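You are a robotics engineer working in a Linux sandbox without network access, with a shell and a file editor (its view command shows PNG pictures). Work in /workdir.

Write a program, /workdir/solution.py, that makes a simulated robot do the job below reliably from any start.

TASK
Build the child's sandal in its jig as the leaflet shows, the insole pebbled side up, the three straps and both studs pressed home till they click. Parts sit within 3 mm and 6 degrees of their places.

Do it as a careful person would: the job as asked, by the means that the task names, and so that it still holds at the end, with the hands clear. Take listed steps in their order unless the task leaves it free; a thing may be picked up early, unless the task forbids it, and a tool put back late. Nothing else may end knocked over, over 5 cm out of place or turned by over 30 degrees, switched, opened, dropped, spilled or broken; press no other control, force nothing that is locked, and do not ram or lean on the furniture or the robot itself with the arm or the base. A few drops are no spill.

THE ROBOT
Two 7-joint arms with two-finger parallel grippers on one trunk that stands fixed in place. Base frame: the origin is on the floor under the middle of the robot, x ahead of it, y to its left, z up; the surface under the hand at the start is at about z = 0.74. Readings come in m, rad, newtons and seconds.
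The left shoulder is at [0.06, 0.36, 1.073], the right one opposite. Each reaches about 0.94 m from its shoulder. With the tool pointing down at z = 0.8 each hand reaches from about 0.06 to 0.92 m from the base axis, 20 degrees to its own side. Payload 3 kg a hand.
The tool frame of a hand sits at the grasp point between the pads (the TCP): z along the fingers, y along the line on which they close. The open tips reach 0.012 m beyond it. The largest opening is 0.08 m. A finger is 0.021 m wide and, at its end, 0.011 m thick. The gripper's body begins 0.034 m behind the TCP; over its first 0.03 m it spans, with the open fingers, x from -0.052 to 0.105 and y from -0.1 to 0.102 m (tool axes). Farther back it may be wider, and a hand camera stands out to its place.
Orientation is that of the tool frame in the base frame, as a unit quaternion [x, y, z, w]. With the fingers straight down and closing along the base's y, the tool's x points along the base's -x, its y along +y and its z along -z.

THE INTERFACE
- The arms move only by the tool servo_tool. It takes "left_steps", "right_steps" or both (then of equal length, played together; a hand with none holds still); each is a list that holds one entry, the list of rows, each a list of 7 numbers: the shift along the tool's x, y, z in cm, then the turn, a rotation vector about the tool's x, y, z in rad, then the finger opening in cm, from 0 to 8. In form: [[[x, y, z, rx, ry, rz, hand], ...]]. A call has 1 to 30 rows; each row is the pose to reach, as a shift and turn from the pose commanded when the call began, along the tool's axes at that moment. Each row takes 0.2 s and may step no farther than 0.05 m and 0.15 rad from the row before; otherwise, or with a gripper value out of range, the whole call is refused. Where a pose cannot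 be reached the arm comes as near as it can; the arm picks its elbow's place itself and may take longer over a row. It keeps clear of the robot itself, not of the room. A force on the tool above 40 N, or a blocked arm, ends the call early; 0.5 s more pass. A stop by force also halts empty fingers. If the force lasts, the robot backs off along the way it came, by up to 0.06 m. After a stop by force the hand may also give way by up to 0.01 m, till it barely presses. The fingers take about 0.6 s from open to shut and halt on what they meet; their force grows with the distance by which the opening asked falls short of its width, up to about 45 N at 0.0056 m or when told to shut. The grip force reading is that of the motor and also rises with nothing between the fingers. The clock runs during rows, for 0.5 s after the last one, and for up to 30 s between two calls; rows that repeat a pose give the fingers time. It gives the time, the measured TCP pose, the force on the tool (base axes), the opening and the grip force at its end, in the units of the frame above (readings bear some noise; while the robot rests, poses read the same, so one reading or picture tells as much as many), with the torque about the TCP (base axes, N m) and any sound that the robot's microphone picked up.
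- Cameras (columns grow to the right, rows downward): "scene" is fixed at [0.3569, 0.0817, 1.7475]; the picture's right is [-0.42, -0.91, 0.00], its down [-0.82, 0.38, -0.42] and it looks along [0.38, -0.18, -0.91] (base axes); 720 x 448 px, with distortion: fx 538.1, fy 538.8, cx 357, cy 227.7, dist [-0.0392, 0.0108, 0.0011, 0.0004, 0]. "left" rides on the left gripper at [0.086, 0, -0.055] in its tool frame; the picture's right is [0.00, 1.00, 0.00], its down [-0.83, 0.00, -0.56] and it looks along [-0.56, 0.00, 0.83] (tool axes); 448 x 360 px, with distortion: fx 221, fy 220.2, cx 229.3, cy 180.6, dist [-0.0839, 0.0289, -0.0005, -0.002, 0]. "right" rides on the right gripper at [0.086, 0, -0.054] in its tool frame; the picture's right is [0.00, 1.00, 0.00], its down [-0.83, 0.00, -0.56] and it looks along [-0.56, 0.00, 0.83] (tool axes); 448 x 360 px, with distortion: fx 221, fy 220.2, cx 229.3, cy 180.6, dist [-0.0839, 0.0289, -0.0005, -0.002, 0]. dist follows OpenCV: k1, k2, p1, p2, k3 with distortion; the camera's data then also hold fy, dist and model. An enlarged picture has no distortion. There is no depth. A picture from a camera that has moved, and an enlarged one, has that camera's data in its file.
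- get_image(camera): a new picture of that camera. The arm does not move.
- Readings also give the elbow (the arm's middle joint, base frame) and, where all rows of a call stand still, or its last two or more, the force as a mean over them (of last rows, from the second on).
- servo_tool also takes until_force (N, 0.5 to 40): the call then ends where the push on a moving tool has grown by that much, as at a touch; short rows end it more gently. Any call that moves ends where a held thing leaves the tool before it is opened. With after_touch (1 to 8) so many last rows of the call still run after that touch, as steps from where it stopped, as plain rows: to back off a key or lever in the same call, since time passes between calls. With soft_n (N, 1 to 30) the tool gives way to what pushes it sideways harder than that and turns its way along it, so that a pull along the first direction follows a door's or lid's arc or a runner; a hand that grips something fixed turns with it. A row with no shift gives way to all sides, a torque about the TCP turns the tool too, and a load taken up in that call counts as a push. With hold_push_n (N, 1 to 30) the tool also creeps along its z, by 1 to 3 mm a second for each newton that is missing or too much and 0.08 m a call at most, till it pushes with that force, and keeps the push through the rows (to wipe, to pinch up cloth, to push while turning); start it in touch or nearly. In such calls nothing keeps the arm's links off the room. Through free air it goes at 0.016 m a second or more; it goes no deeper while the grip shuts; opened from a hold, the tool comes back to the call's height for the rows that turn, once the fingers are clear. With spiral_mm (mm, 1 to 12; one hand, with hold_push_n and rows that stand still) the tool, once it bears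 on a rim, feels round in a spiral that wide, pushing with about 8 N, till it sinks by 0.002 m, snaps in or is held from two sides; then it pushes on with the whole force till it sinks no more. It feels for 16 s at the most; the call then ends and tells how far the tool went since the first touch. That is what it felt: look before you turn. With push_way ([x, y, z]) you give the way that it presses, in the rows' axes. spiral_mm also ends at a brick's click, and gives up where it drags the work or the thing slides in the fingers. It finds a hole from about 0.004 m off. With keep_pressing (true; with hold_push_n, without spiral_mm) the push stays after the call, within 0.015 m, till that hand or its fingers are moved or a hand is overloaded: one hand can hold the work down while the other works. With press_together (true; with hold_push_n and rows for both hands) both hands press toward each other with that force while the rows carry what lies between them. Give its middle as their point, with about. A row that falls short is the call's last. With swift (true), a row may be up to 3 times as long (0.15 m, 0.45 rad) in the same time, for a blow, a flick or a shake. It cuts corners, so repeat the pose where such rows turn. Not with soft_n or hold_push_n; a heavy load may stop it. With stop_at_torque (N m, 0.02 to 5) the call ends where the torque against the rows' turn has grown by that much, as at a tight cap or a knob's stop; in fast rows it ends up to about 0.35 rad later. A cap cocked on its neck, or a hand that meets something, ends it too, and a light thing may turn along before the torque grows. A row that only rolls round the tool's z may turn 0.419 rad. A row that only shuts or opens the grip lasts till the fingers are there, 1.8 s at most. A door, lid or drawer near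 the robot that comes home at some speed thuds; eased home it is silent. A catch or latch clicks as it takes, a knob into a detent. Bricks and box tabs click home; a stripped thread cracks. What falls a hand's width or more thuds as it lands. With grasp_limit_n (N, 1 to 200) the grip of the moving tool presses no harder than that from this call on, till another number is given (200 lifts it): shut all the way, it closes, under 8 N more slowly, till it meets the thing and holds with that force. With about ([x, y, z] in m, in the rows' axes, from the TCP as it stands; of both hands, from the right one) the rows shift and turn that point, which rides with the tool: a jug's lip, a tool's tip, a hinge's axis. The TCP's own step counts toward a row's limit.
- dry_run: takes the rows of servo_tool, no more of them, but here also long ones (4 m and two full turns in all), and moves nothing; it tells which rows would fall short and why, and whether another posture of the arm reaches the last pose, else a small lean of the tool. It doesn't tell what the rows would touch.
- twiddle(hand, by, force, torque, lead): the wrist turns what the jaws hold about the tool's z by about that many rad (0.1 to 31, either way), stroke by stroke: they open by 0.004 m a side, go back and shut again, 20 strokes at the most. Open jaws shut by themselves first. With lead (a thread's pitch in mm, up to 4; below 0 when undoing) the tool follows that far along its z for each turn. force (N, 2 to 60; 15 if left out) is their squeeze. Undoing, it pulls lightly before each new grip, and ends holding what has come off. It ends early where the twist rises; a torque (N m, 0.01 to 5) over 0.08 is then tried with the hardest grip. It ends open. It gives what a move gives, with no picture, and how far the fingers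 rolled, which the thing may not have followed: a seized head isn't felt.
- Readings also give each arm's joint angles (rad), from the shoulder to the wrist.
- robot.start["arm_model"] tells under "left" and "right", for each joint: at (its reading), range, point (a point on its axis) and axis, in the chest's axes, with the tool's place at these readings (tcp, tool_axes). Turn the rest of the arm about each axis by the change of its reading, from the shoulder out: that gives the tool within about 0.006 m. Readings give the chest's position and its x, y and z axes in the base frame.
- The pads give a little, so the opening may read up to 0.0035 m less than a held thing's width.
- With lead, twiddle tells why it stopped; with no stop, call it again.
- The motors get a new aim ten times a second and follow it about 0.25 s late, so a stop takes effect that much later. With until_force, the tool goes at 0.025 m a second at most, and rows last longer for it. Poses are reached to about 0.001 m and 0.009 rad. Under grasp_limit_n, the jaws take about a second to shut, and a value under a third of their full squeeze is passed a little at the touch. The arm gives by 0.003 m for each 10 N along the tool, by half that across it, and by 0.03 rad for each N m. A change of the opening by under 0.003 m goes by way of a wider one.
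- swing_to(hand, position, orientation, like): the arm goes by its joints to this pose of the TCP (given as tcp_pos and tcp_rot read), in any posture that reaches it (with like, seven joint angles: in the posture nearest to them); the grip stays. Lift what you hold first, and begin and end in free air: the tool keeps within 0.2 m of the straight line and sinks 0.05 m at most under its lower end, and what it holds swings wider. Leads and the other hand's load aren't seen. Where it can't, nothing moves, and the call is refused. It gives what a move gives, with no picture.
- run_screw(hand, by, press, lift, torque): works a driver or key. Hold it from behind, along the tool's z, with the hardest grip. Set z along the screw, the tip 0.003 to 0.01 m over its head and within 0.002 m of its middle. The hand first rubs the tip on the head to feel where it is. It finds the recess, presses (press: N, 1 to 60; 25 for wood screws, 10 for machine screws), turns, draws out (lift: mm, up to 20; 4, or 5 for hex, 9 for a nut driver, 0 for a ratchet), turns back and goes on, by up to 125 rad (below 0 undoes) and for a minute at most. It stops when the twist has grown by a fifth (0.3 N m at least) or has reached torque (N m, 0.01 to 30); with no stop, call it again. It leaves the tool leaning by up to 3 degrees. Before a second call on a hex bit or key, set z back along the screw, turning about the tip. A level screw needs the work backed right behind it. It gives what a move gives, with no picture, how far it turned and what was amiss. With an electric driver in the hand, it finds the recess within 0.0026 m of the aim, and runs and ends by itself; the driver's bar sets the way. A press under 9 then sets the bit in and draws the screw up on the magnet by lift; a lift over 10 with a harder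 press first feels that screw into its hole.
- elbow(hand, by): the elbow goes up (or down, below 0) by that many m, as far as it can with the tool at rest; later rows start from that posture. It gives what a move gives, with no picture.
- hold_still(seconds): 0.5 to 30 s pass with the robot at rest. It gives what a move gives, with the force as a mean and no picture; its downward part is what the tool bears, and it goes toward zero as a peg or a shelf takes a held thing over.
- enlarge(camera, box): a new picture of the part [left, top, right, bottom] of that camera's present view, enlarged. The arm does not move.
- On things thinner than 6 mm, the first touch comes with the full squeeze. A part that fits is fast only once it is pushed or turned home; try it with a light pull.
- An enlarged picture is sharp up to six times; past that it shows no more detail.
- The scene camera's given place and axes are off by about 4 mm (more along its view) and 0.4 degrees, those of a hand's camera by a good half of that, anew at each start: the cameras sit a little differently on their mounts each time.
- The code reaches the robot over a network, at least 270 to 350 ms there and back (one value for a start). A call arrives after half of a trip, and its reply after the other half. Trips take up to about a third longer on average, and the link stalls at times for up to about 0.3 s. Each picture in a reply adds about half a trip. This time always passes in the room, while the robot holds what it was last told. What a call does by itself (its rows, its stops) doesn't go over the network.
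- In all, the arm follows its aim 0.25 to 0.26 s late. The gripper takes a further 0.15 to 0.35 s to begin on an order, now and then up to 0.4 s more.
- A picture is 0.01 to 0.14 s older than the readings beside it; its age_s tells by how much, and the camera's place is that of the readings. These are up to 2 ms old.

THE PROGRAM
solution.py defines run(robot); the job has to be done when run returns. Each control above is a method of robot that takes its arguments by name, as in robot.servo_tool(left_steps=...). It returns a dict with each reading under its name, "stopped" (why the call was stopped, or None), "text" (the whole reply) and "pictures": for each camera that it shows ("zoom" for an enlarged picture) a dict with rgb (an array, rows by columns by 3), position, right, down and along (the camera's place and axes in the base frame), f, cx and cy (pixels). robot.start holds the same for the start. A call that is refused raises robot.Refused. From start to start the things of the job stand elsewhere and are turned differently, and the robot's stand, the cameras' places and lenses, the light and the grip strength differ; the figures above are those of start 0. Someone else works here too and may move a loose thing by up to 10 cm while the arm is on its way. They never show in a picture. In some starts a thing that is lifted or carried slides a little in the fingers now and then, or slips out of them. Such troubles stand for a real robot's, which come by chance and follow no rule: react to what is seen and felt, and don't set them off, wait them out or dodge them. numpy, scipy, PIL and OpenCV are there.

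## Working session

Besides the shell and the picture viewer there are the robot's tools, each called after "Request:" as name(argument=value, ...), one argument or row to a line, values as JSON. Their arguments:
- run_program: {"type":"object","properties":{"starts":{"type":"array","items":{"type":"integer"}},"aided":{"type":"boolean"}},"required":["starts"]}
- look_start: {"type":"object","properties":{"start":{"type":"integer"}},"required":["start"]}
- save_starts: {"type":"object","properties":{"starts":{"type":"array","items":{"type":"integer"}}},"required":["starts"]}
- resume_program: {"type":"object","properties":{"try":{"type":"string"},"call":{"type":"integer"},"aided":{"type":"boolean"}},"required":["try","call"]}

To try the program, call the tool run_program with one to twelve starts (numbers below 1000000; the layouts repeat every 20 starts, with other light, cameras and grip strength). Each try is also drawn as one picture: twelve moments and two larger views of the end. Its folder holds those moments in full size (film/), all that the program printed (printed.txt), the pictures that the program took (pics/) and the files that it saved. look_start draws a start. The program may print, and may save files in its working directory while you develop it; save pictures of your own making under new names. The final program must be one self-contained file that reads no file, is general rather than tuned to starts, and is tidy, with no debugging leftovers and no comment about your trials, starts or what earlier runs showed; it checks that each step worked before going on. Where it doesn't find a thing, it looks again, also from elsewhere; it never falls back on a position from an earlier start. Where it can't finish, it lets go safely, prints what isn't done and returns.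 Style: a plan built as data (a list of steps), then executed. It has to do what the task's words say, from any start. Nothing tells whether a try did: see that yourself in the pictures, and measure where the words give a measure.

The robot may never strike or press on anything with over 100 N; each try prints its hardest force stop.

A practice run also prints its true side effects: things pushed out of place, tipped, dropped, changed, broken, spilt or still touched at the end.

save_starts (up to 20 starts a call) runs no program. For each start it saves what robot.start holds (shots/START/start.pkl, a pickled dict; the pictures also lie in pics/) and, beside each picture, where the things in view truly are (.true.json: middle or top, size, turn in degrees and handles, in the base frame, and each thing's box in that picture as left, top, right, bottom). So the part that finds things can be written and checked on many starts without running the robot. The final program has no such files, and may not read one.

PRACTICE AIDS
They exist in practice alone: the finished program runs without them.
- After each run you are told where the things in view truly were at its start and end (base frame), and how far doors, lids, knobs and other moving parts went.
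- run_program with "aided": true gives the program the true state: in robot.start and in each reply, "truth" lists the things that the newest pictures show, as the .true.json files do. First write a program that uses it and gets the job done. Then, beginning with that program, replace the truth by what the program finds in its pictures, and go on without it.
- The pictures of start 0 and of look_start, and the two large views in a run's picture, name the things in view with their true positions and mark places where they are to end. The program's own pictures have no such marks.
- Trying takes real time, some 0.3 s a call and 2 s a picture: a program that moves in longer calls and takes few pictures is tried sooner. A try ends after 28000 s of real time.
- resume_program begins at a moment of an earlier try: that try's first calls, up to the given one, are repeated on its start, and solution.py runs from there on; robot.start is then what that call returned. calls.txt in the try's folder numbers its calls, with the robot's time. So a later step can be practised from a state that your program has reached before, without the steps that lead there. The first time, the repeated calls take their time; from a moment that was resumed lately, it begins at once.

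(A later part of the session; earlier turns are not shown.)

View /workdir/pics/a82.png

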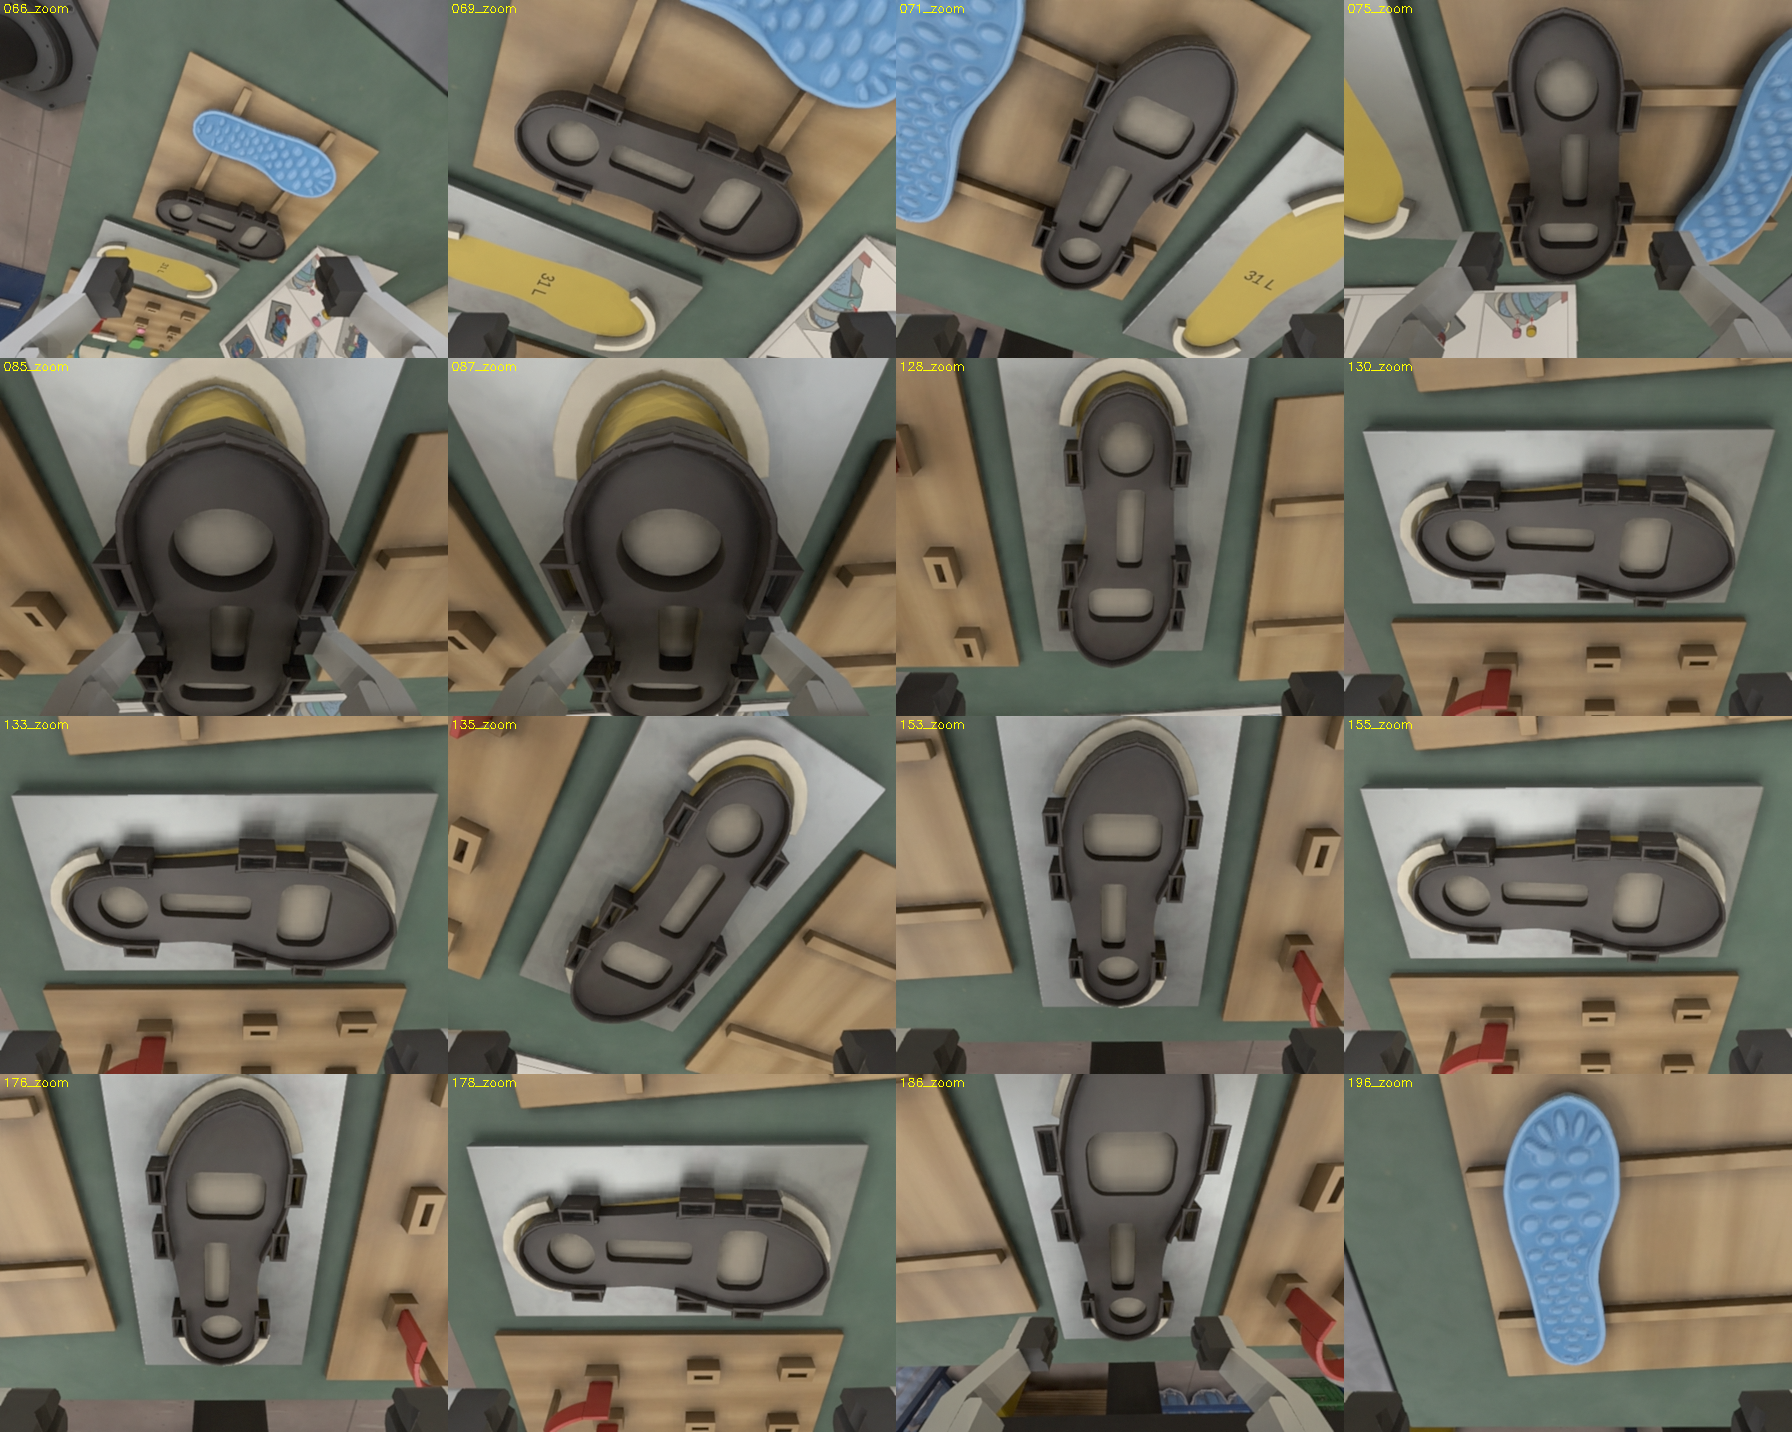

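View /workdir/pics/b82.png

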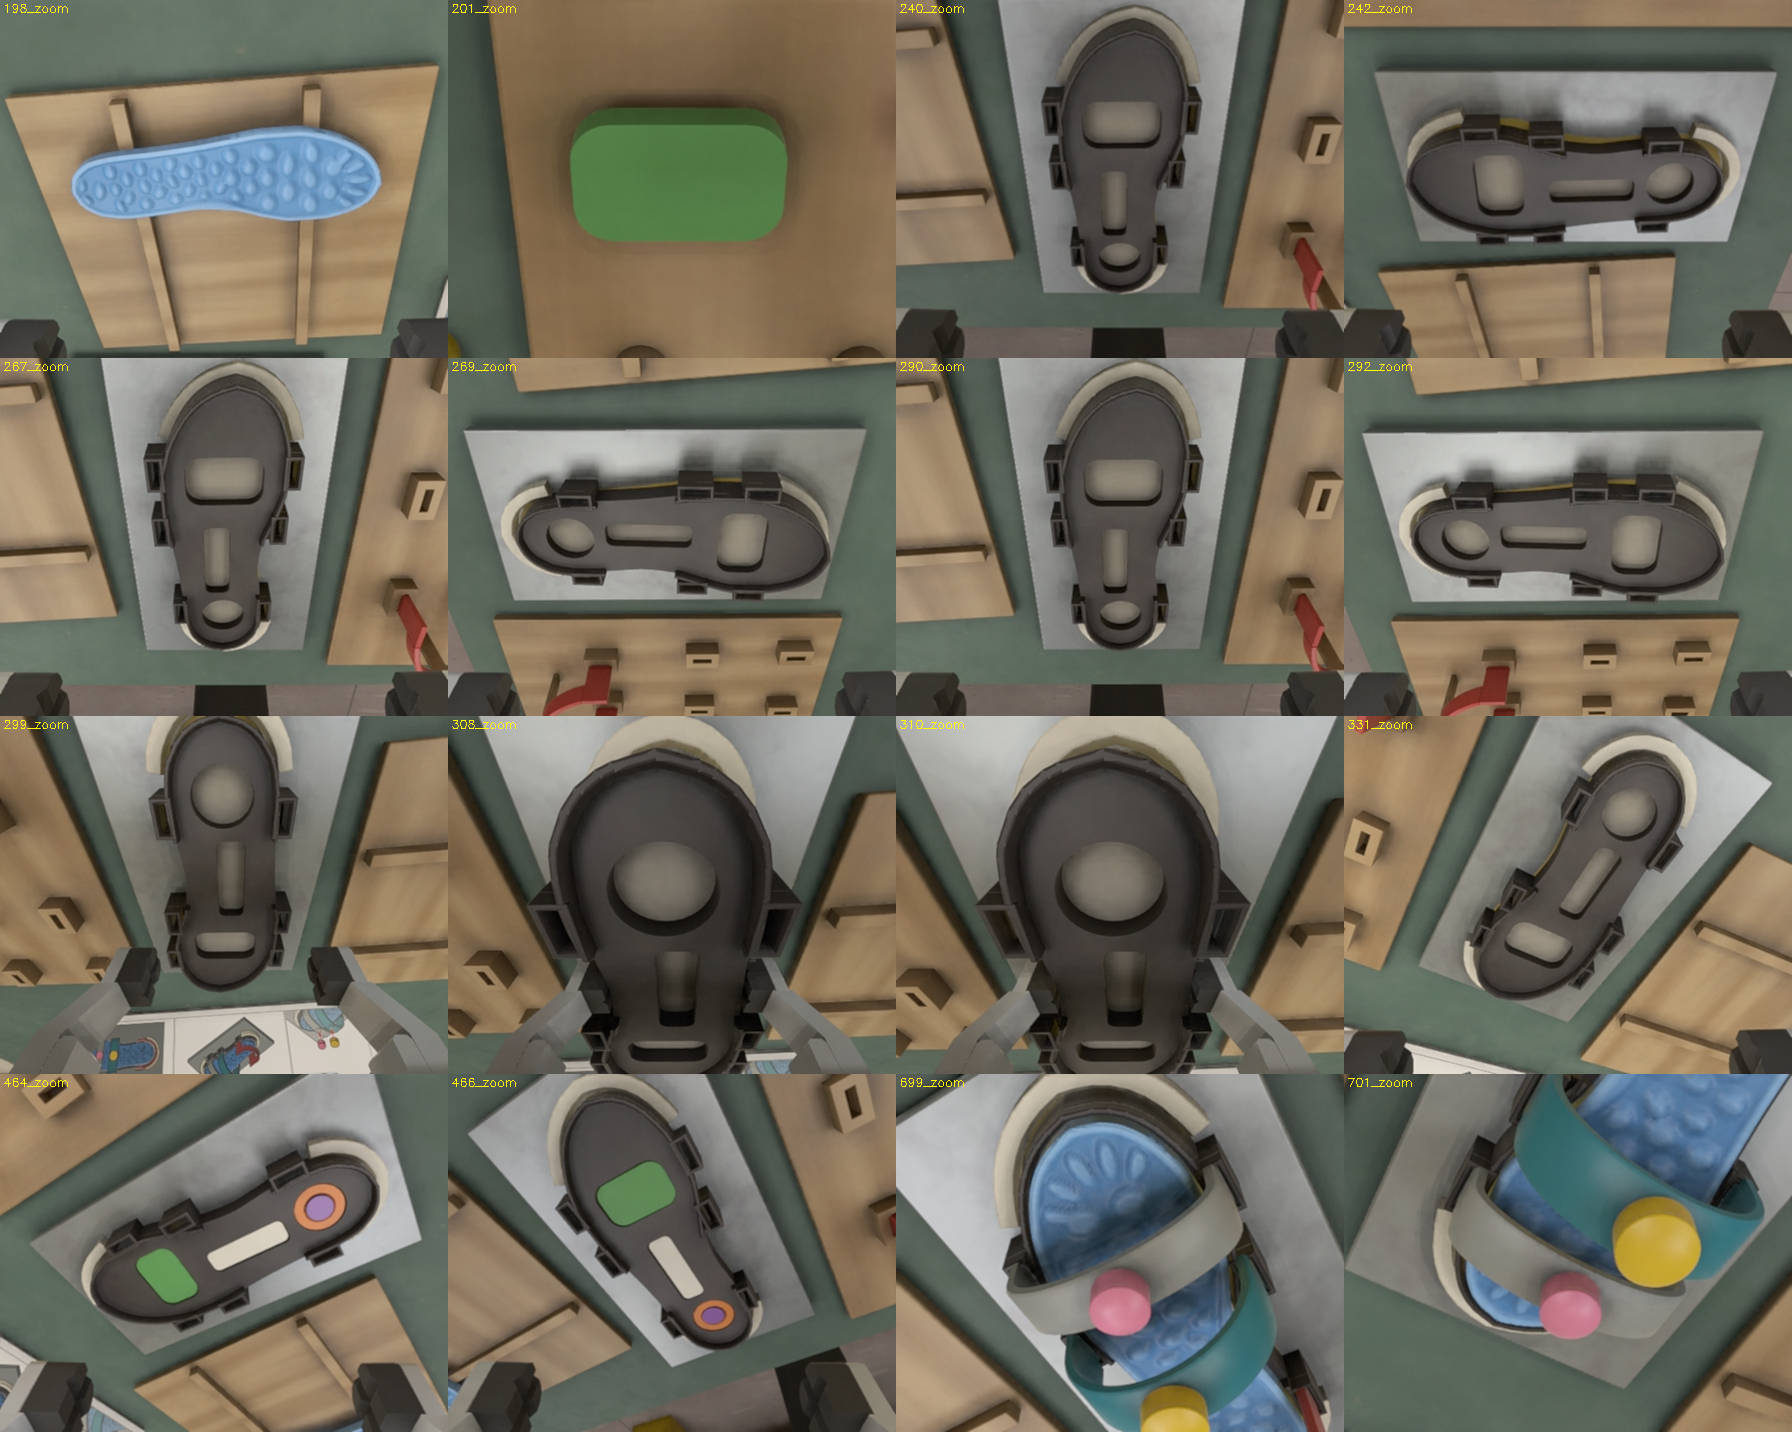

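```bash
cd /workdir; cat src/30_vision.py | head -330; cat dev/rp.py; cat dev/hooks.py | head -150
```

```text
# ---------------------------------------------------------------- pictures

# Colours as segments in (log red/green, log blue/green), balanced on the grey of the fingers.
COLOURS = {
    "grey": ((-0.03, 0.0), (0.03, -0.08)), "mat": ((-0.12, -0.09), (-0.26, -0.17)),
    "wood": ((0.12, -0.19), (0.34, -0.52)), "yellow": ((0.06, -0.55), (0.2, -1.6)),
    "blue": ((-0.17, 0.16), (-0.5, 0.42)), "purple": ((0.16, 0.3), (0.5, 0.75)),
    "green": ((-0.32, -0.36), (-0.7, -0.8)), "orange": ((0.36, -0.38), (0.8, -0.95)),
    "teal": ((-0.28, 0.03), (-1.2, 0.1)), "pink": ((0.22, 0.1), (0.65, 0.2)),
    "red": ((0.6, -0.1), (1.3, -0.3)), "beige": ((0.04, -0.2), (0.08, -0.3)),
    "dusk": ((0.08, -0.04), (0.16, -0.08)),
}


def colour_gaps(logs):
    """How far each pixel, given as the logarithms of its channels, is from each of the colours."""
    hue, gaps = (logs[..., ::2] - logs[..., 1:2]).astype(np.float32), []
    for a, b in np.array(list(COLOURS.values()), np.float32):
        t = np.clip((hue - a) @ (b - a) / np.sum((b - a) ** 2), 0, 1)
        gaps.append(cv2.magnitude(*cv2.split(hue - a - t[..., None] * (b - a))))
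    return np.array(gaps)


def camera_pose(picture):
    axes = np.array([picture["right"], picture["down"], picture["along"]]).T
    return pose(1000 * np.array(picture["position"]), Rotation.from_matrix(axes).as_matrix())


class Camera:
    """A hand camera: its lens, its stated mount, the measured error of that, and its white."""

    def __init__(self, picture, tool, opening):
        self.f, self.middle = picture["f"], np.array([picture["cx"], picture["cy"]])
        self.size = np.array(picture["rgb"].shape[1::-1])
        self.mounts, self.error = [], np.eye(4)
        view = View(self, picture, tool, opening)
        spots = [(10, side * (opening / 2 + 18 + d), -15 - 1.5 * d)
                 for side in (1, -1) for d in np.linspace(-2, 2, 9)]
        self.white = np.median(sample(view.rgb, view.project(apply(tool, spots))), 0) + 8.0

    def balance(self, views, points):
        """Takes the white from points on the jig's plate, a steadier grey than the fingers'."""
        seen = [sample(view.rgb, view.project(points))[view.unhidden(points, ())] for view in views]
        self.white = (np.median(np.vstack(seen), 0) + 8.0) * (0.86, 0.84, 0.85)

    @property
    def stated_mount(self):
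        mean = np.mean(self.mounts, 0)
        return pose(mean[:3, 3], Rotation.from_matrix(mean[:3, :3]).as_matrix())


def sample(image, pixels):
    pixels = np.asarray(pixels, np.float32)
    flat = pixels.reshape(-1, pixels.shape[-2], 2)
    values = cv2.remap(image, flat[..., 0], flat[..., 1], cv2.INTER_LINEAR,
                       borderMode=cv2.BORDER_REPLICATE)
    return values.reshape(pixels.shape[:-1] + image.shape[2:])


class View:
    """One picture without distortion, and where it was taken from."""

    def __init__(self, camera, picture, tool, opening):
        self.camera, self.stated = camera, camera_pose(picture)
        camera.mounts.append(inv(tool) @ self.stated)
        self.tool = self.stated @ inv(camera.stated_mount)
        self.f, self.middle = picture["f"], np.array([picture["cx"], picture["cy"]])
        self.rgb, self.fingers, self.masks = picture["rgb"], finger_mesh(opening), {}
        self.size = np.array(self.rgb.shape[1::-1])
        if picture.get("dist") is not None:
            lens, ideal = (np.array([[self.f, 0, self.middle[0]], [0, fy, self.middle[1]], Z])
                           for fy in (picture["fy"], self.f))
            self.rgb = cv2.undistort(self.rgb, lens, np.array(picture["dist"], float), None, ideal)
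        self.lab = cv2.cvtColor(self.rgb.astype(np.float32) / 255, cv2.COLOR_RGB2Lab)

    @property
    def pose(self):
        return self.stated @ self.camera.error

    @property
    def eye(self):
        return self.pose[:3, 3]

    def project(self, points):
        local = apply(inv(self.pose), points)
        return local[..., :2] / np.maximum(local[..., 2:], 1) * self.f + self.middle

    def inside(self, pixels, margin=0.0):
        return ((pixels >= margin) & (pixels <= self.size - 1 - margin)).all(-1)

    def beside(self, things):
        """The part of the picture that is clear of these (mesh, pose) things."""
        free = np.ones(self.rgb.shape[:2], np.uint8)
        for mesh, at in things:
            corners = apply(at, mesh.points)
            ahead = apply(inv(self.pose), corners)[:, 2] > 20
            pixels = np.rint(self.project(corners)).astype(np.int32)
            for face in pixels[mesh.faces[ahead[mesh.faces].all(1)]]:
                cv2.fillConvexPoly(free, face, 0)
        return cv2.erode(free, np.ones((5, 5), np.uint8)) > 0

    def mask(self, colour, lenient=False):
        """Where the picture has this colour; for "open", where the fingers leave it free."""
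        if not self.masks:
            smooth = cv2.GaussianBlur(self.rgb, (3, 3), 0.6)
            logs, clipped = np.log((smooth + 8.0) / self.camera.white), smooth > 245
            gaps = colour_gaps(logs)
            nearest, light = gaps.argmin(0), logs.mean(-1)
            found = {name: nearest == k for k, name in enumerate(COLOURS)}
            found["blue"] |= clipped[..., 2] & (logs[..., 0] < logs[..., 1] - 0.1)
            found["black"] = (found["grey"] | found["dusk"]) & (light < -0.25)
            found["paper"] = (found["grey"] | found["beige"]) & (light > 0.3)
            found["grey"] = found["grey"] & (light > -0.9)
            found["steel"] = found["grey"] | found["paper"] | found["dusk"] & (light > 0.3)
            found["shine"] = light > 0.15
            size = 2 * int(np.clip(3 * self.f * self.pose[2, 2] / (TABLE - self.eye[2]), 2, 20)) + 1
            ridge = cv2.morphologyEx(light, cv2.MORPH_TOPHAT, np.ones((size, size), np.uint8))
            found["ridge"] = found["grey"] & (ridge > 0.15)
            found["open"] = self.beside([(self.fingers, self.tool)])
            gaps = np.minimum(gaps, colour_gaps(logs + 0.2 * clipped))
            close = {name: gap < 0.14 for name, gap in zip(COLOURS, gaps)}
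            close["black"] = close["grey"] & (light < 0)
            close["steel"] = close["grey"] & (light > -0.9)
            self.masks = {name: (mask, mask | close.get(name, False))
                          for name, mask in found.items()}
        return self.masks[colour][lenient].astype(np.float32)

    def unhidden(self, points, others):
        """Which points are in the picture and not behind the fingers or the (mesh, pose) others."""
        seen = self.inside(self.project(points), 3)
        for mesh, at in [(self.fingers, self.tool), *others]:
            back = inv(at)
            seen[seen] = ~mesh.hides(apply(back, self.eye), apply(back, points[seen]), 2.2)
        return seen


# ---------------------------------------------------------------- fitting shapes to pictures

@dataclass
class Edges:
    """Points of a shape's edges, each with the line in one picture that it should lie on."""
    view: View
    points: np.ndarray
    targets: np.ndarray
    normals: np.ndarray
    found: np.ndarray
    outline: np.ndarray
    share: float

    def misfit(self, at):
        """Distances from the lines, and their slopes for moves of the point and the camera."""
        view, world = self.view, apply(at, self.points)
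        local = apply(inv(view.pose), world)
        error = np.sum((view.project(world) - self.targets) * self.normals, 1)
        slope = np.c_[self.normals, -np.sum(self.normals * local[:, :2], 1) / local[:, 2]]
        return (error * local[:, 2] / view.f, world, slope @ view.pose[:3, :3].T,
                -np.c_[slope, np.cross(local, slope)])


def pixel_size(view, point):
    return apply(inv(view.pose), point)[2] / view.f


def match_edges(view, kind, at, reach, others):
    """Looks across each visible edge of the shape, as far as reach, for an edge in the picture."""
    mesh = kind.mesh
    pixel = pixel_size(view, apply(at, mesh.centre))
    points, along, outward = mesh.contours(apply(inv(at), view.eye), max(mesh.radius / 45, pixel))
    wanted = outward.any(1) | (pixel < 1) | kind.flat
    keep = wanted.copy()
    keep[keep] = view.unhidden(apply(at, points[keep]), others)
    if pixel <= 0 or keep.sum() < 8:
        return None
    points, along, outward = points[keep], along[keep], outward[keep]
    pixels, ahead, out = (view.project(apply(at, points + 0.1 * d)) for d in (0, along, outward))
    tangent = unit(ahead - pixels)
    normal = np.c_[tangent[:, 1], -tangent[:, 0]]
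    normal *= np.where(np.sum((out - pixels) * normal, 1) < 0, -1, 1)[:, None]

    span = np.clip(reach / pixel, 1.5, 60)
    steps = np.arange(-span - 4, span + 4.1, 0.5)
    line = pixels[:, None] + normal[:, None] * steps[:, None]
    side = tangent[:, None] * min(1.5, 0.5 / pixel)
    profile = sum(sample(view.lab, line + k * side) for k in (-1, 0, 1)) / 3
    slope = 2 * np.linalg.norm(ndimage.gaussian_filter1d(profile, 1.4, 1, order=1), axis=2)
    leaves = -8 * ndimage.gaussian_filter1d(sample(view.mask(kind.colour), line), 3, 1, order=1)
    peak = (slope > np.roll(slope, 1, 1)) & (slope >= np.roll(slope, -1, 1))
    peak &= (np.abs(steps) <= span) & view.inside(line, 2) & (slope > 1.3)
    score = peak * np.minimum(slope, 8) * np.exp(-(steps / span) ** 2)
    score = score * (0.2 + np.clip(leaves, 0, 1) * outward.any(1)[:, None])
    best, rows = np.maximum(score.argmax(1), 1), np.arange(len(score))
    a, b, c = (slope[rows, best + k] for k in (-1, 0, 1))
    offset = steps[best] + np.clip(0.25 * (a - c) / np.minimum(a - 2 * b + c, -1e-6), -0.5, 0.5)
    return Edges(view, points, pixels + normal * offset[:, None], normal, score.max(1) > 0,
                 outward.any(1), keep.sum() / wanted.sum())


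@dataclass
class Fit:
    """A pose, and how well each picture bears it out (0 to 1, None where it is not seen)."""
    pose: np.ndarray
    grades: list

    @property
    def grade(self):
        grades = [g for g in self.grades if g is not None]
        if len(grades) < min(2, len(self.grades)):
            return sum(grades) / 3
        return (np.mean(grades) + min(grades)) / 2

    @property
    def level(self):
        return abs(self.pose[2, 2]) > 0.9999

    @property
    def merit(self):
        """The grade, with a bonus for lying level and right side up."""
        return self.grade + 0.04 * self.level + 0.02 * self.pose[2, 2]


LOOSE, LEVEL = (20, 20, 20, 30, 30, 30), (20, 20, 10, 0.005, 0.005, 20)
SLIDING = (20, 20, 0.002, 0.005, 0.005, 20)
COARSE, FINE = (8, 5, 3, 2, 1.2, 0.8, 0.6), (3, 2, 1.2, 0.8, 0.6)
MOUNT_DOUBT = np.array([2.5, 2.5, 2.5, 0.004, 0.004, 0.004])


def refine(kind, start, views, others=(), doubt=LOOSE, reaches=COARSE, camera=None):
    """Fits a pose to the edges in the views. `doubt` is how far off the start may be along and
    about the base axes. With a camera, the error of its mount is fitted as well."""
    at, centre = start, kind.mesh.centre
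    stiffness = np.r_[doubt[:3], np.radians(doubt[3:]), MOUNT_DOUBT] ** -2.0
    for reach in reaches:
        matches = [match_edges(view, kind, at, reach, others) for view in views]
        for _ in range(3):
            about = apply(at, centre)
            strayed = np.r_[about - apply(start, centre), rotvec(at @ inv(start)), np.zeros(6)]
            if camera:
                strayed[6:] = np.r_[camera.error[:3, 3], rotvec(camera.error)]
            normal, pull = np.diag(stiffness), stiffness * strayed
            for edges in filter(None, matches):
                error, world, slope, lens = edges.misfit(at)
                pixel = pixel_size(edges.view, about)
                jacobian = np.c_[slope, np.cross(world - about, slope),
                                 lens * (edges.view.camera is camera)]
                weight = edges.found / (1 + (error / max(reach / 3, pixel / 2)) ** 2)
                weight *= 40 / max(len(error), 80) / (0.1 ** 2 + (pixel / 3) ** 2)
                normal += jacobian.T @ (jacobian * weight[:, None])
                pull += jacobian.T @ (weight * error)
            step = -np.linalg.solve(normal, pull)
            at = nudge(at, step[:6], about)
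            if camera:
                camera.error = camera.error @ nudge(np.eye(4), step[6:], np.zeros(3))
    return Fit(at, [agreement(view, kind, at, others) for view in views])


def agreement(view, kind, at, others=()):
    """The share of the outline that lies on edges, times the share of the surface in colour.
    In its pocket the shank also has to shine, as the empty pocket has the same outline."""
    edges = match_edges(view, kind, at, 1.5, others)
    cloud = kind.mesh.cloud[:500]
    cloud = apply(at, cloud[~kind.mesh.hides(apply(inv(at), view.eye), cloud)])
    cloud = cloud[view.unhidden(cloud, others)]
    if edges is None or edges.outline.sum() < 12 or edges.share < 0.2 or len(cloud) < 10:
        return None
    tolerance = 0.35 + 0.6 * pixel_size(view, apply(at, kind.mesh.centre))
    on_edge = edges.found * np.exp(-(edges.misfit(at)[0] / tolerance) ** 2)
    coloured = sample(view.mask(kind.colour, True), view.project(cloud)).mean()
    to_pocket = [apply(base, (*POCKETS["shank"], BED)) - apply(at, kind.mesh.centre)
                 for mesh, base in others if mesh is KINDS["sole"].mesh]
    if kind.colour == "steel" and any(np.linalg.norm(way) < 9 for way in to_pocket):
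        coloured = min(coloured, 3 * sample(view.mask("shine"), view.project(cloud)).mean())
    return float(np.average(on_edge, weights=edges.outline + 0.3) * min(1, coloured / 0.7)
                 * min(1, 0.4 + 1.5 * edges.share))


def attitudes(kind, tumbled):
    """Orientations to try: standing or lying as usual, or tumbled any way."""
    ups = [Z]
    if tumbled and not kind.flat:
        for tilt in range(15, 91 if kind.flips else 181, 15):
            count = max(1, round(18 * np.sin(np.radians(tilt))))
            ups += [apply(turn(Z, 360 * k / count) @ turn(X, tilt), Z) for k in range(count)]
    step = 15 if len(ups) > 1 else 5
    swing = 180 // kind.turns if kind.turns else 1
    spins = [turn(Z, a) for a in range(-swing, swing, step)]
    turned = (np.array(spins)[:, None] @ np.array([aligned(up, Z) for up in ups])).reshape(-1, 4, 4)
    return turned[turned[:, 2, 0] > 0.6] if kind.colour == "ridge" else turned


def silhouette_scores(kind, view, near, turned):
    """How well a thing's silhouette in each attitude fills its colour in a view. Gives the scores
    on a grid that faces the camera, and a function that takes offsets from `near` to its cells."""
    mesh, size = kind.mesh, 56
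    cell, distance = mesh.radius / 12, np.linalg.norm(near - view.eye)
    frame = aligned(Z, near - view.eye)[:3, :3].astype(np.float32)

    def cells(offsets):
        local = offsets.astype(np.float32) @ frame
        return local[..., :2] / (cell * (1 + local[..., 2:] / distance)) + size // 2

    grid = np.stack(np.meshgrid(np.arange(size), np.arange(size)), -1) - size // 2
    pixels = view.project(near + cell * grid @ frame[:, :2].T)
    blur = max(0.3, 0.4 * cell / abs(pixel_size(view, near)))
    mask = sample(cv2.GaussianBlur(view.mask(kind.colour), (0, 0), blur), pixels)
    known = sample(view.mask("open"), pixels) * view.inside(pixels)
    filled = np.rint(cells(apply(turned, mesh.cloud[:1200] - mesh.centre))).astype(int)
    stamps = np.zeros((len(turned), size, size), np.uint8)
    stamps[np.arange(len(turned))[:, None], filled[..., 1], filled[..., 0]] = 1
    rings = cv2.dilate(stamps.reshape(-1, size), np.ones((5, 5), np.uint8))
    rings = rings.reshape(stamps.shape) - stamps
    inner, outer = (k / k.sum((1, 2), np.float32, keepdims=True) for k in (stamps, rings))
    spectrum = fft.rfft2(fft.ifftshift(mask * known + 0.3 * (1 - known)).astype(np.float32))
    return fft.irfft2(np.conj(fft.rfft2(inner - outer)) * spectrum), cells


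def silhouette_search(kind, views, near, tumbled, count):
    """The poses near a point whose silhouettes best fill the thing's colour in all the views."""
    mesh, turned = kind.mesh, attitudes(kind, tumbled)
    if len(turned) > 150:
        peaks = [sum(silhouette_scores(kind, view, near, some)[0].max((1, 2)) for view in views)
                 for some in np.array_split(turned, len(turned) // 150)]
        turned = turned[np.argsort(-np.concatenate(peaks))[:150]]
    scored = [silhouette_scores(kind, view, near, turned) for view in views]
    across, ranked = mesh.radius / 12 * np.arange(-13, 14), []
    for k, attitude in enumerate(turned):
        lowest = apply(attitude, mesh.points - mesh.centre)[:, 2].min()
        heights = TABLE + np.array([0] if kind.flat else [0, 8, 17, 26, 34]) - lowest - near[2]
        moves = np.stack(np.meshgrid(across, across, heights), -1).reshape(-1, 3)
import sys,pickle,cv2,os,glob,numpy as np
sys.path.insert(0,'/workdir');sys.path.insert(0,'/workdir/dev')
def records(run):
    f=open(glob.glob(f'/workdir/runs/{run}')[0]+'/rec.pkl','rb');R=[]
    while True:
        try: R.append(pickle.load(f))
        except EOFError: return R
def unpack(r):
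    r=dict(r);r['pictures']={k:{**p,'rgb':cv2.imdecode(p['rgb'],1)} for k,p in r['pictures'].items()};return r
class End(BaseException): pass
class Replay:
    class Refused(Exception): pass
    def __init__(s,run,upto=10**9):
        s.R=records(run);s.start=unpack(s.R[0][2]);s.k=0;s.upto=upto
    def __getattr__(s,name):
        def call(**kw):
            s.k+=1
            if s.k>=len(s.R) or s.k>s.upto: raise End('end')
            n,a,r=s.R[s.k]
            if n!=name: raise End(f'diverged at {s.k}: {name} vs {n}')
            if isinstance(r,str): raise s.Refused(r)
            return unpack(r)
        return call
def calib_end(run,V):
    n=int([l for l in open(glob.glob(f'/workdir/runs/{run}')[0]+'/dev.txt') if '] sight sole' in l][0][1:].split()[0])
    return [k for k in V if k<=n][-9]
def views(run,errs=None):
    import load as L
    R=records(run);st=unpack(R[0][2]);cams={h:L.Camera(st['pictures'][h],L.toolof(st,h),80) for h in L.HANDS};V={}
    if errs is None:
        import re
        for l in open(glob.glob(f'/workdir/runs/{run}')[0]+'/dev.txt'):
            if '] jig (' in l: errs=[np.array(eval(x)) for x in re.findall(r'\[[-0-9.,]+\]',l)[-2:]]
    sts=glob.glob(glob.glob(f'/workdir/runs/{run}')[0]+'/state*.pkl')
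    if sts:
        for h,e in zip(L.HANDS,pickle.load(open(sts[0],'rb'))['errors']): cams[h].error=e
        errs=[]
    for h,e in zip(L.HANDS,errs or []): cams[h].error=L.nudge(np.eye(4),np.r_[e[:3],np.array(e[3:])/1000],np.zeros(3))
    for h in L.HANDS:
        cams[h].mounts+=[L.inv(L.toolof(r,h))@L.camera_pose(r['pictures'][h]) for n,a,r in R if not isinstance(r,str) and h in r['pictures'] and h+'_tcp_pos' in r]
    for k,(n,a,r) in enumerate(R[1:],1):
        if isinstance(r,str): continue
        st.update(r)
        if n=='enlarge':
            h=a['camera'];V[k]=L.View(cams[h],unpack(r)['pictures']['zoom'],L.toolof(st,h),1000*st[h+'_opening'])
    try:
        n0,_,pl=pickle.load(open(glob.glob(f'/workdir/runs/{run}')[0]+'/meas.pkl','rb'))
        n0=calib_end(run,V)
        for h in L.HANDS: cams[h].balance([v for k,v in V.items() if 6<k<=n0 and v.camera is cams[h]],L.apply(pl['jig'],L.BARE_PLATE))
    except Exception as e: print('no balance',e)
    return V,cams
def measures(run):
    """(call, name, pose, ok, views, others) of each logged measure"""
    import load as L,re
    d=glob.glob(f'/workdir/runs/{run}')[0];V,c=views(run);M=[]
    f=open(d+'/meas.pkl','rb')
    while True:
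        try: M.append(pickle.load(f))
        except EOFError: break
    logs=[m for m in (re.match(r'\[(\d+) \d+s\] measure (.*) (True|False) ',l) for l in open(d+'/dev.txt')) if m]
    for i,((n0,name,places),m) in enumerate(zip(M,logs)):
        n=int(m[1]);after=M[i+1][2].get(name) if i+1<len(M) else None
        yield n,name,places[name],m[3]=='True',[V[j] for j in V if n0<j<=n],[(L.KINDS[k].mesh,a) for k,a in places.items() if k!=name],places


# ================= development hooks (not part of the final program)
import pickle as _pk, time as _tm, traceback as _tb
_LOG=[None];_ST={'n':0,'clock':0,'truth':{}}
def _log(*a):
    if _LOG[0] is None: _LOG[0]=open('dev.txt','w')
    def f(x):
        if isinstance(x,np.ndarray): return np.array2string(x,precision=1,suppress_small=True,separator=',').replace(' ','')
        return f'{x:.2f}' if isinstance(x,float) else str(x)
    print(f"[{_ST['n']} {_ST['clock']:.0f}s]",*map(f,a),file=_LOG[0],flush=True)
def _d(name,at):
    c=apply(at,KINDS[name].mesh.centre);return f'({c[0]:.1f},{c[1]:.1f},{c[2]:.1f}) y{np.degrees(np.arctan2(at[1,0],at[0,0])):.1f} t{angle(at[:3,2],Z):.1f}'
def _e(T): return np.r_[T[:3,3],np.degrees(rotvec(T))]
_KN={id(k):n for n,k in KINDS.items()}
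def _pack(r):
    r=dict(r);r['pictures']={k:{**p,'rgb':cv2.imencode('.png',p['rgb'])[1]} for k,p in (r.get('pictures') or {}).items()};return r
class _Rec:
    def __init__(s,robot,save=True):
        _ST.setdefault('start',robot.start);s._r=robot;s.start=robot.start;s.Refused=robot.Refused;s._f=open('rec.pkl','wb') if save else None
        if save: _pk.dump(('start',{},_pack(robot.start)),s._f)
    def __getattr__(s,name):
        def call(**kw):
            _ST['n']+=1
            if _ST['n']>1100: raise RuntimeError('dev abort: too many calls')
            try: r=getattr(s._r,name)(**kw)
            except s.Refused as x:
                _log('REFUSED',name,str(x)[:300])
                if s._f: _pk.dump((name,kw,str(x)),s._f);s._f.flush()
                raise
            if s._f: _pk.dump((name,kw,_pack(r)),s._f);s._f.flush()
            _ST['clock']=r.get('clock',_ST['clock'])
            if r['stopped'] and 'as much as was asked' not in r['stopped']: _log('STOP',r['stopped'][:200])
            for l in r['text'].split('\n'):
                if 'sound' in l.lower() or 'heard' in l.lower() or 'microphone' in l.lower(): _log('SOUND',l[:200])
            return r
        return call
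def _wrap(owner,name,after=None,before=None):
    g=globals() if owner is None else None
    old=g[name] if g else getattr(owner,name)
    def new(*a,**k):
        if before: before(*a,**k)
        t=_tm.process_time();r=old(*a,**k)
        if after: after(r,_tm.process_time()-t,*a,**k)
        return r
    if g: g[name]=new
    else: setattr(owner,name,new)
_G=lambda f:[None if g is None else round(g,2) for g in f.grades]
_wrap(Bench,'sightings',lambda r,t,s,n,*a,**k:_log('sight',n,[(_d(n,f.pose),round(float(f.grade),2)) for f in r[:3]],t))
_wrap(Bench,'find_jig',lambda r,t,s:_log('jig',_d('jig',s.places['jig']),'leaflet',_d('leaflet',s.places['leaflet']),*[np.r_[h.camera.error[:3,3],1000*rotvec(h.camera.error)] for h in s.hands],t))
_wrap(Bench,'survey',lambda r,t,s:_log('boards',*[_d(n,s.places[n]) for n in BOARDS],t))
_wrap(Bench,'measure',lambda r,t,s,n,*a:_log('measure',n,r,_d(n,s.places[n]),[round(agreement(v,KINDS[n],s.places[n],s.shapes(n)) or -1,2) for v in s.latest_views],t))
_MF=[]
def _meas(s,n,*a):
    if not _MF: _MF.append(open('meas.pkl','wb'))
    _pk.dump((_ST['n'],n,dict(s.places)),_MF[0]);_MF[0].flush()
_wrap(Bench,'measure',None,_meas)
_wrap(Builder,'plan',lambda r,t,s,st:_log('plan',r[0],r[1].hand.side,'final' if r[1].final else ('PASS ' if r[1].onward else 'stage ')+_d(r[0],r[1].goal)+f' gap{r[1].gap} slack{r[1].grasp.slack}',f'w{r[1].grasp.width} tilt {angle((s.bench.places[r[0]]@r[1].grasp.tool)[:3,2],-Z):.0f}/{angle((r[1].goal@r[1].grasp.tool)[:3,2],-Z):.0f}',t))
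_wrap(Builder,'pick',lambda r,t,s,n,c:_log('picked',n,c.hand.opening))
def _pre(s,h,*a,**k): _ST['held']=h.load.held.copy()
_wrap(Builder,'check_load',lambda r,t,s,h:_log('load','shift',apply(h.load.held,h.load.kind.mesh.centre)-apply(_ST['held'],h.load.kind.mesh.centre),'rot',np.degrees(rotvec(h.load.held@inv(_ST['held']))),'open',h.opening),_pre)
_wrap(Builder,'offset',lambda r,t,s,st:_log('offset',st.part,np.array(r),apply(s.bench.places[st.part],KINDS[st.part].mesh.centre)-apply(s.goal(st),KINDS[st.part].mesh.centre),'base',_d(st.base,s.bench.places[st.base])) if r[0]<25 else None)
_wrap(Builder,'press',None,lambda s,st:_log('PRESS',st.part))
def _save(r,t,s,st,**k):
    b=s.bench;_pk.dump(dict(places=b.places,done=list(s.done),errors=[h.camera.error for h in b.hands],aims=[(h.aim,h.asked) for h in b.hands],active=[h.side for h in b.active]),open(f"state{_ST['n']}.pkl",'wb'));_log('DONE',st.part)
_wrap(Builder,'fit',_save)
_wrap(Hand,'feel',lambda r,t,s,w,f,*a,**k:_log('felt',f,'at',(s.tool-w)[:3,3],s.force) if r else None)
Builder.note=lambda s,*a:_log(*a)
PLAN[0].method,PLAN[1].method=Bench.find_jig,Bench.survey
_print=print
def print(*a,**k):
    if 'file' not in k:
        _log('PRINT',*a);_ST.setdefault('p',[]).append(a)
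        if _ST['p'][-3:]==[a]*3 and ('nowhere' in a[0] or 'no hand' in a[0]): raise RuntimeError('dev abort')
    _print(*a,**k)
_run=run
def run(robot,save=True):
    t=_tm.time()
    try: _run(_Rec(robot,save))
    except Exception:
        _log(_tb.format_exc()[-900:])
    _log('END real',_tm.time()-t,'cpu',_tm.process_time())
```

```bash
cd /workdir; sed -n 1,260p src/40_arms.py | grep -n "class Hand" ; sed -n '/^class Hand/,$p' src/40_arms.py; cat runs/035_start82/pics/085_zoom.json; echo; cat dev/load.py; grep -n '"sole"' src/50_planning.py -A3
```

```text
67:class Hand:
class Hand:
    """Moves one arm and its fingers, and takes pictures with its camera."""

    def __init__(self, robot, readings, side):
        self.robot, self.readings, self.side = robot, readings, side
        chest = pose(1000 * np.array(readings["chest position"]),
                     np.array(readings["chest axes"]).T)
        self.arm = Arm(readings["arm_model"][side], chest)
        self.camera = Camera(readings["pictures"][side], self.tool, self.opening)
        self.aim, self.asked = self.tool, 80.0
        self.clicks, self.load = 0, None
        outward = 1 if side == "left" else -1
        self.park = shift(380, 550 * outward, 1000) @ DOWN
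        self.halfway = shift(560, 200 * outward, 950) @ DOWN

    @property
    def tool(self):
        return pose(1000 * np.array(self.readings[self.side + "_tcp_pos"]),
                    Rotation.from_quat(self.readings[self.side + "_tcp_rot"]).as_matrix())

    @property
    def opening(self):
        return 1000 * self.readings[self.side + "_opening"]

    @property
    def force(self):
        return np.array(self.readings[self.side + "_ft_force"])

    @property
    def torque(self):
        return 1000 * np.array(self.readings[self.side + "_wrist_torque"])

    @property
    def posture(self):
        return np.array(self.readings[self.side + "_joint angles"])

    def call(self, control, **arguments):
        try:
            reply = getattr(self.robot, control)(**arguments)
        except self.robot.Refused as refusal:
            raise Trouble(f"the robot refused a call ({refusal})") from refusal
        self.readings.update(reply)
        sounds = " ".join(re.findall("heard:.*", reply["text"]))
        self.clicks += sounds.count("snap") + sounds.count("click") - sounds.count("pop")
        return reply

    def follow(self, path, **options):
        """Plays poses as rows. Gives the reason if it was stopped on the way."""
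        while len(path):
            relative = inv(self.aim) @ path[:30]
            openings = np.full(len(relative), self.asked)
            rows = np.c_[relative[:, :3, 3] / 10, rotvec(relative), openings / 10]
            count = np.cumprod(np.linalg.norm(rows[:, 3:6], axis=1) < 2.0).sum()
            steps = {self.side + "_steps": [rows[:count].tolist()]}
            reply = self.call("servo_tool", **steps, **options)
            stopped, short = reply["stopped"], np.linalg.norm((path[count - 1] - self.tool)[:3, 3])
            if not stopped and short > 2 and "out of reach" in reply["text"]:
                stopped = "out of reach"
            if stopped:
                way = between([self.aim, *path[:count]], 0.1)
                nearest = way[np.linalg.norm((way - self.tool)[:, :3, 3], axis=1).argmin()]
                self.aim = nearest if "on the row's line" in stopped else self.tool
                return stopped
            self.aim, path = path[count - 1], path[count:]
        return None

    def move(self, *keys, step=20.0):
        """Goes through the poses along straight lines, in free air."""
        stopped = self.follow(between([self.aim, *keys], step))
        if stopped:
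            raise Trouble(f"the {self.side} hand was stopped ({stopped})")

    def swing(self, target, posture):
        """Goes by the joints, so that the arm ends in a known posture. Tells whether it could."""
        position, orientation = target[:3, 3] / 1000, Rotation.from_matrix(target[:3, :3]).as_quat()
        try:
            stopped = self.call("swing_to", hand=self.side, position=position.tolist(),
                                orientation=orientation.tolist(), like=posture.tolist())["stopped"]
        except Trouble:
            return False
        self.aim = self.tool if stopped else target
        if stopped:
            raise Trouble(f"the {self.side} hand was stopped ({stopped})")
        if self.load:
            self.call("hold_still", seconds=0.5)
        return True

    def feel(self, target, force, step=0.6):
        """Goes slowly toward a pose till it meets that force. Tells whether it did."""
        return bool(self.follow(between([self.aim, target], step), until_force=force))

    def set_fingers(self, opening, **options):
        self.asked = float(np.clip(opening, 0, 80))
        self.follow(np.array([self.aim] * 2), **options)

    def look(self, point=None, radius=None):
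        """A picture of a ball in the base frame, or of the whole view."""
        camera = self.camera
        corners = np.array([(0, 0), camera.size])
        if point is not None:
            local = apply(inv(self.tool @ camera.stated_mount), point)
            half = max(30, camera.f * radius * np.linalg.norm(local) / local[2] ** 2)
            half = np.minimum(half * camera.size / camera.size[1], camera.size / 2)
            middle = camera.f * local[:2] / local[2] + camera.middle
            middle = np.clip(middle, half, camera.size - half)
            corners = np.array([middle - half, middle + half])
        reply = self.call("enlarge", camera=self.side, box=corners.astype(int).ravel().tolist())
        return View(camera, reply["pictures"]["zoom"], self.tool, self.opening)
{"position": [0.5619, 0.0195, 0.8534], "right": [-0.0054, 1.0, 0.0034], "down": [0.8263, 0.0026, 0.5632], "along": [0.5631, 0.0059, -0.8263], "f": 206.1, "cx": 226.5, "cy": 179.3, "age_s": 0.138}
import glob,sys,pickle,time,types
sys.path.insert(0,'/workdir')
from mont import mont
from tab import truth
src=''.join(open(f).read() for f in sorted(glob.glob('/workdir/src/*.py')))
open('/workdir/dev/sol.py','w').write(src)
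from sol import *
Builder.note=lambda s,*a:None
NAMES={'jig':'sandal jig','sole':'sandal sole','insole':'sandal insole','cushion':'ball cushion','ring':'heel ring','core':'heel core'}
def toolof(s,h): return pose(1000*np.array(s[h+'_tcp_pos']),Rotation.from_quat(s[h+'_tcp_rot']).as_matrix())
def startviews(s):
    d=pickle.load(open(f'/workdir/shots/{s}/start.pkl','rb'));cams={};vs=[]
    for h in HANDS:
        cams[h]=Camera(d['pictures'][h],toolof(d,h),80);vs.append(View(cams[h],d['pictures'][h],toolof(d,h),80))
    return d,cams,vs
def draw(v,items,sc=1,gamma=.8):
    im=cv2.resize((255*(v.rgb[:,:,::-1]/255.)**gamma).astype(np.uint8),None,fx=sc,fy=sc,interpolation=cv2.INTER_CUBIC)
    for mesh,at in items:
        p=mesh.contours(apply(inv(at),v.eye),max(.3,3*abs(pixel_size(v,apply(at,mesh.centre)))/sc))[0]
        for u in (v.project(apply(at,p))+.5)*sc-.5:
            if np.abs(u).max()<5000: cv2.circle(im,tuple(np.round(u*8).astype(int).tolist()),5,(0,255,0),-1,cv2.LINE_AA,3)
    return im
def desc(name,at):
    m=KINDS[name].mesh;return f'{np.round(apply(at,m.centre),1)} yaw {np.degrees(np.arctan2(at[1,0],at[0,0])):.1f} tilt {angle(at[:3,2],Z):.1f}'
146:    "sole": pinches((-18, 3.95, 9), EITHER_WAY, 58.3, {6: 0, 1: 2}),
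147-    "insole": [*pinches((-18, 3.95, 3.6), EITHER_WAY, 50.3, {5.2: 0, 2.9: 1, 0.3: 3}),
148-               *pinches((-52, 1, 3.6), EITHER_WAY, 48.7, {2.9: 1, 0.3: 3}, range(140, 221, 20))],
149-    "cushion": [*insert_grasps(ACROSS_X, 30, skews=(0, 5, -5, 8, -8)),
--
171:LONG_PARTS = ("sole", "insole")
172-
173-
174-def rough_grasps(name, at):
```

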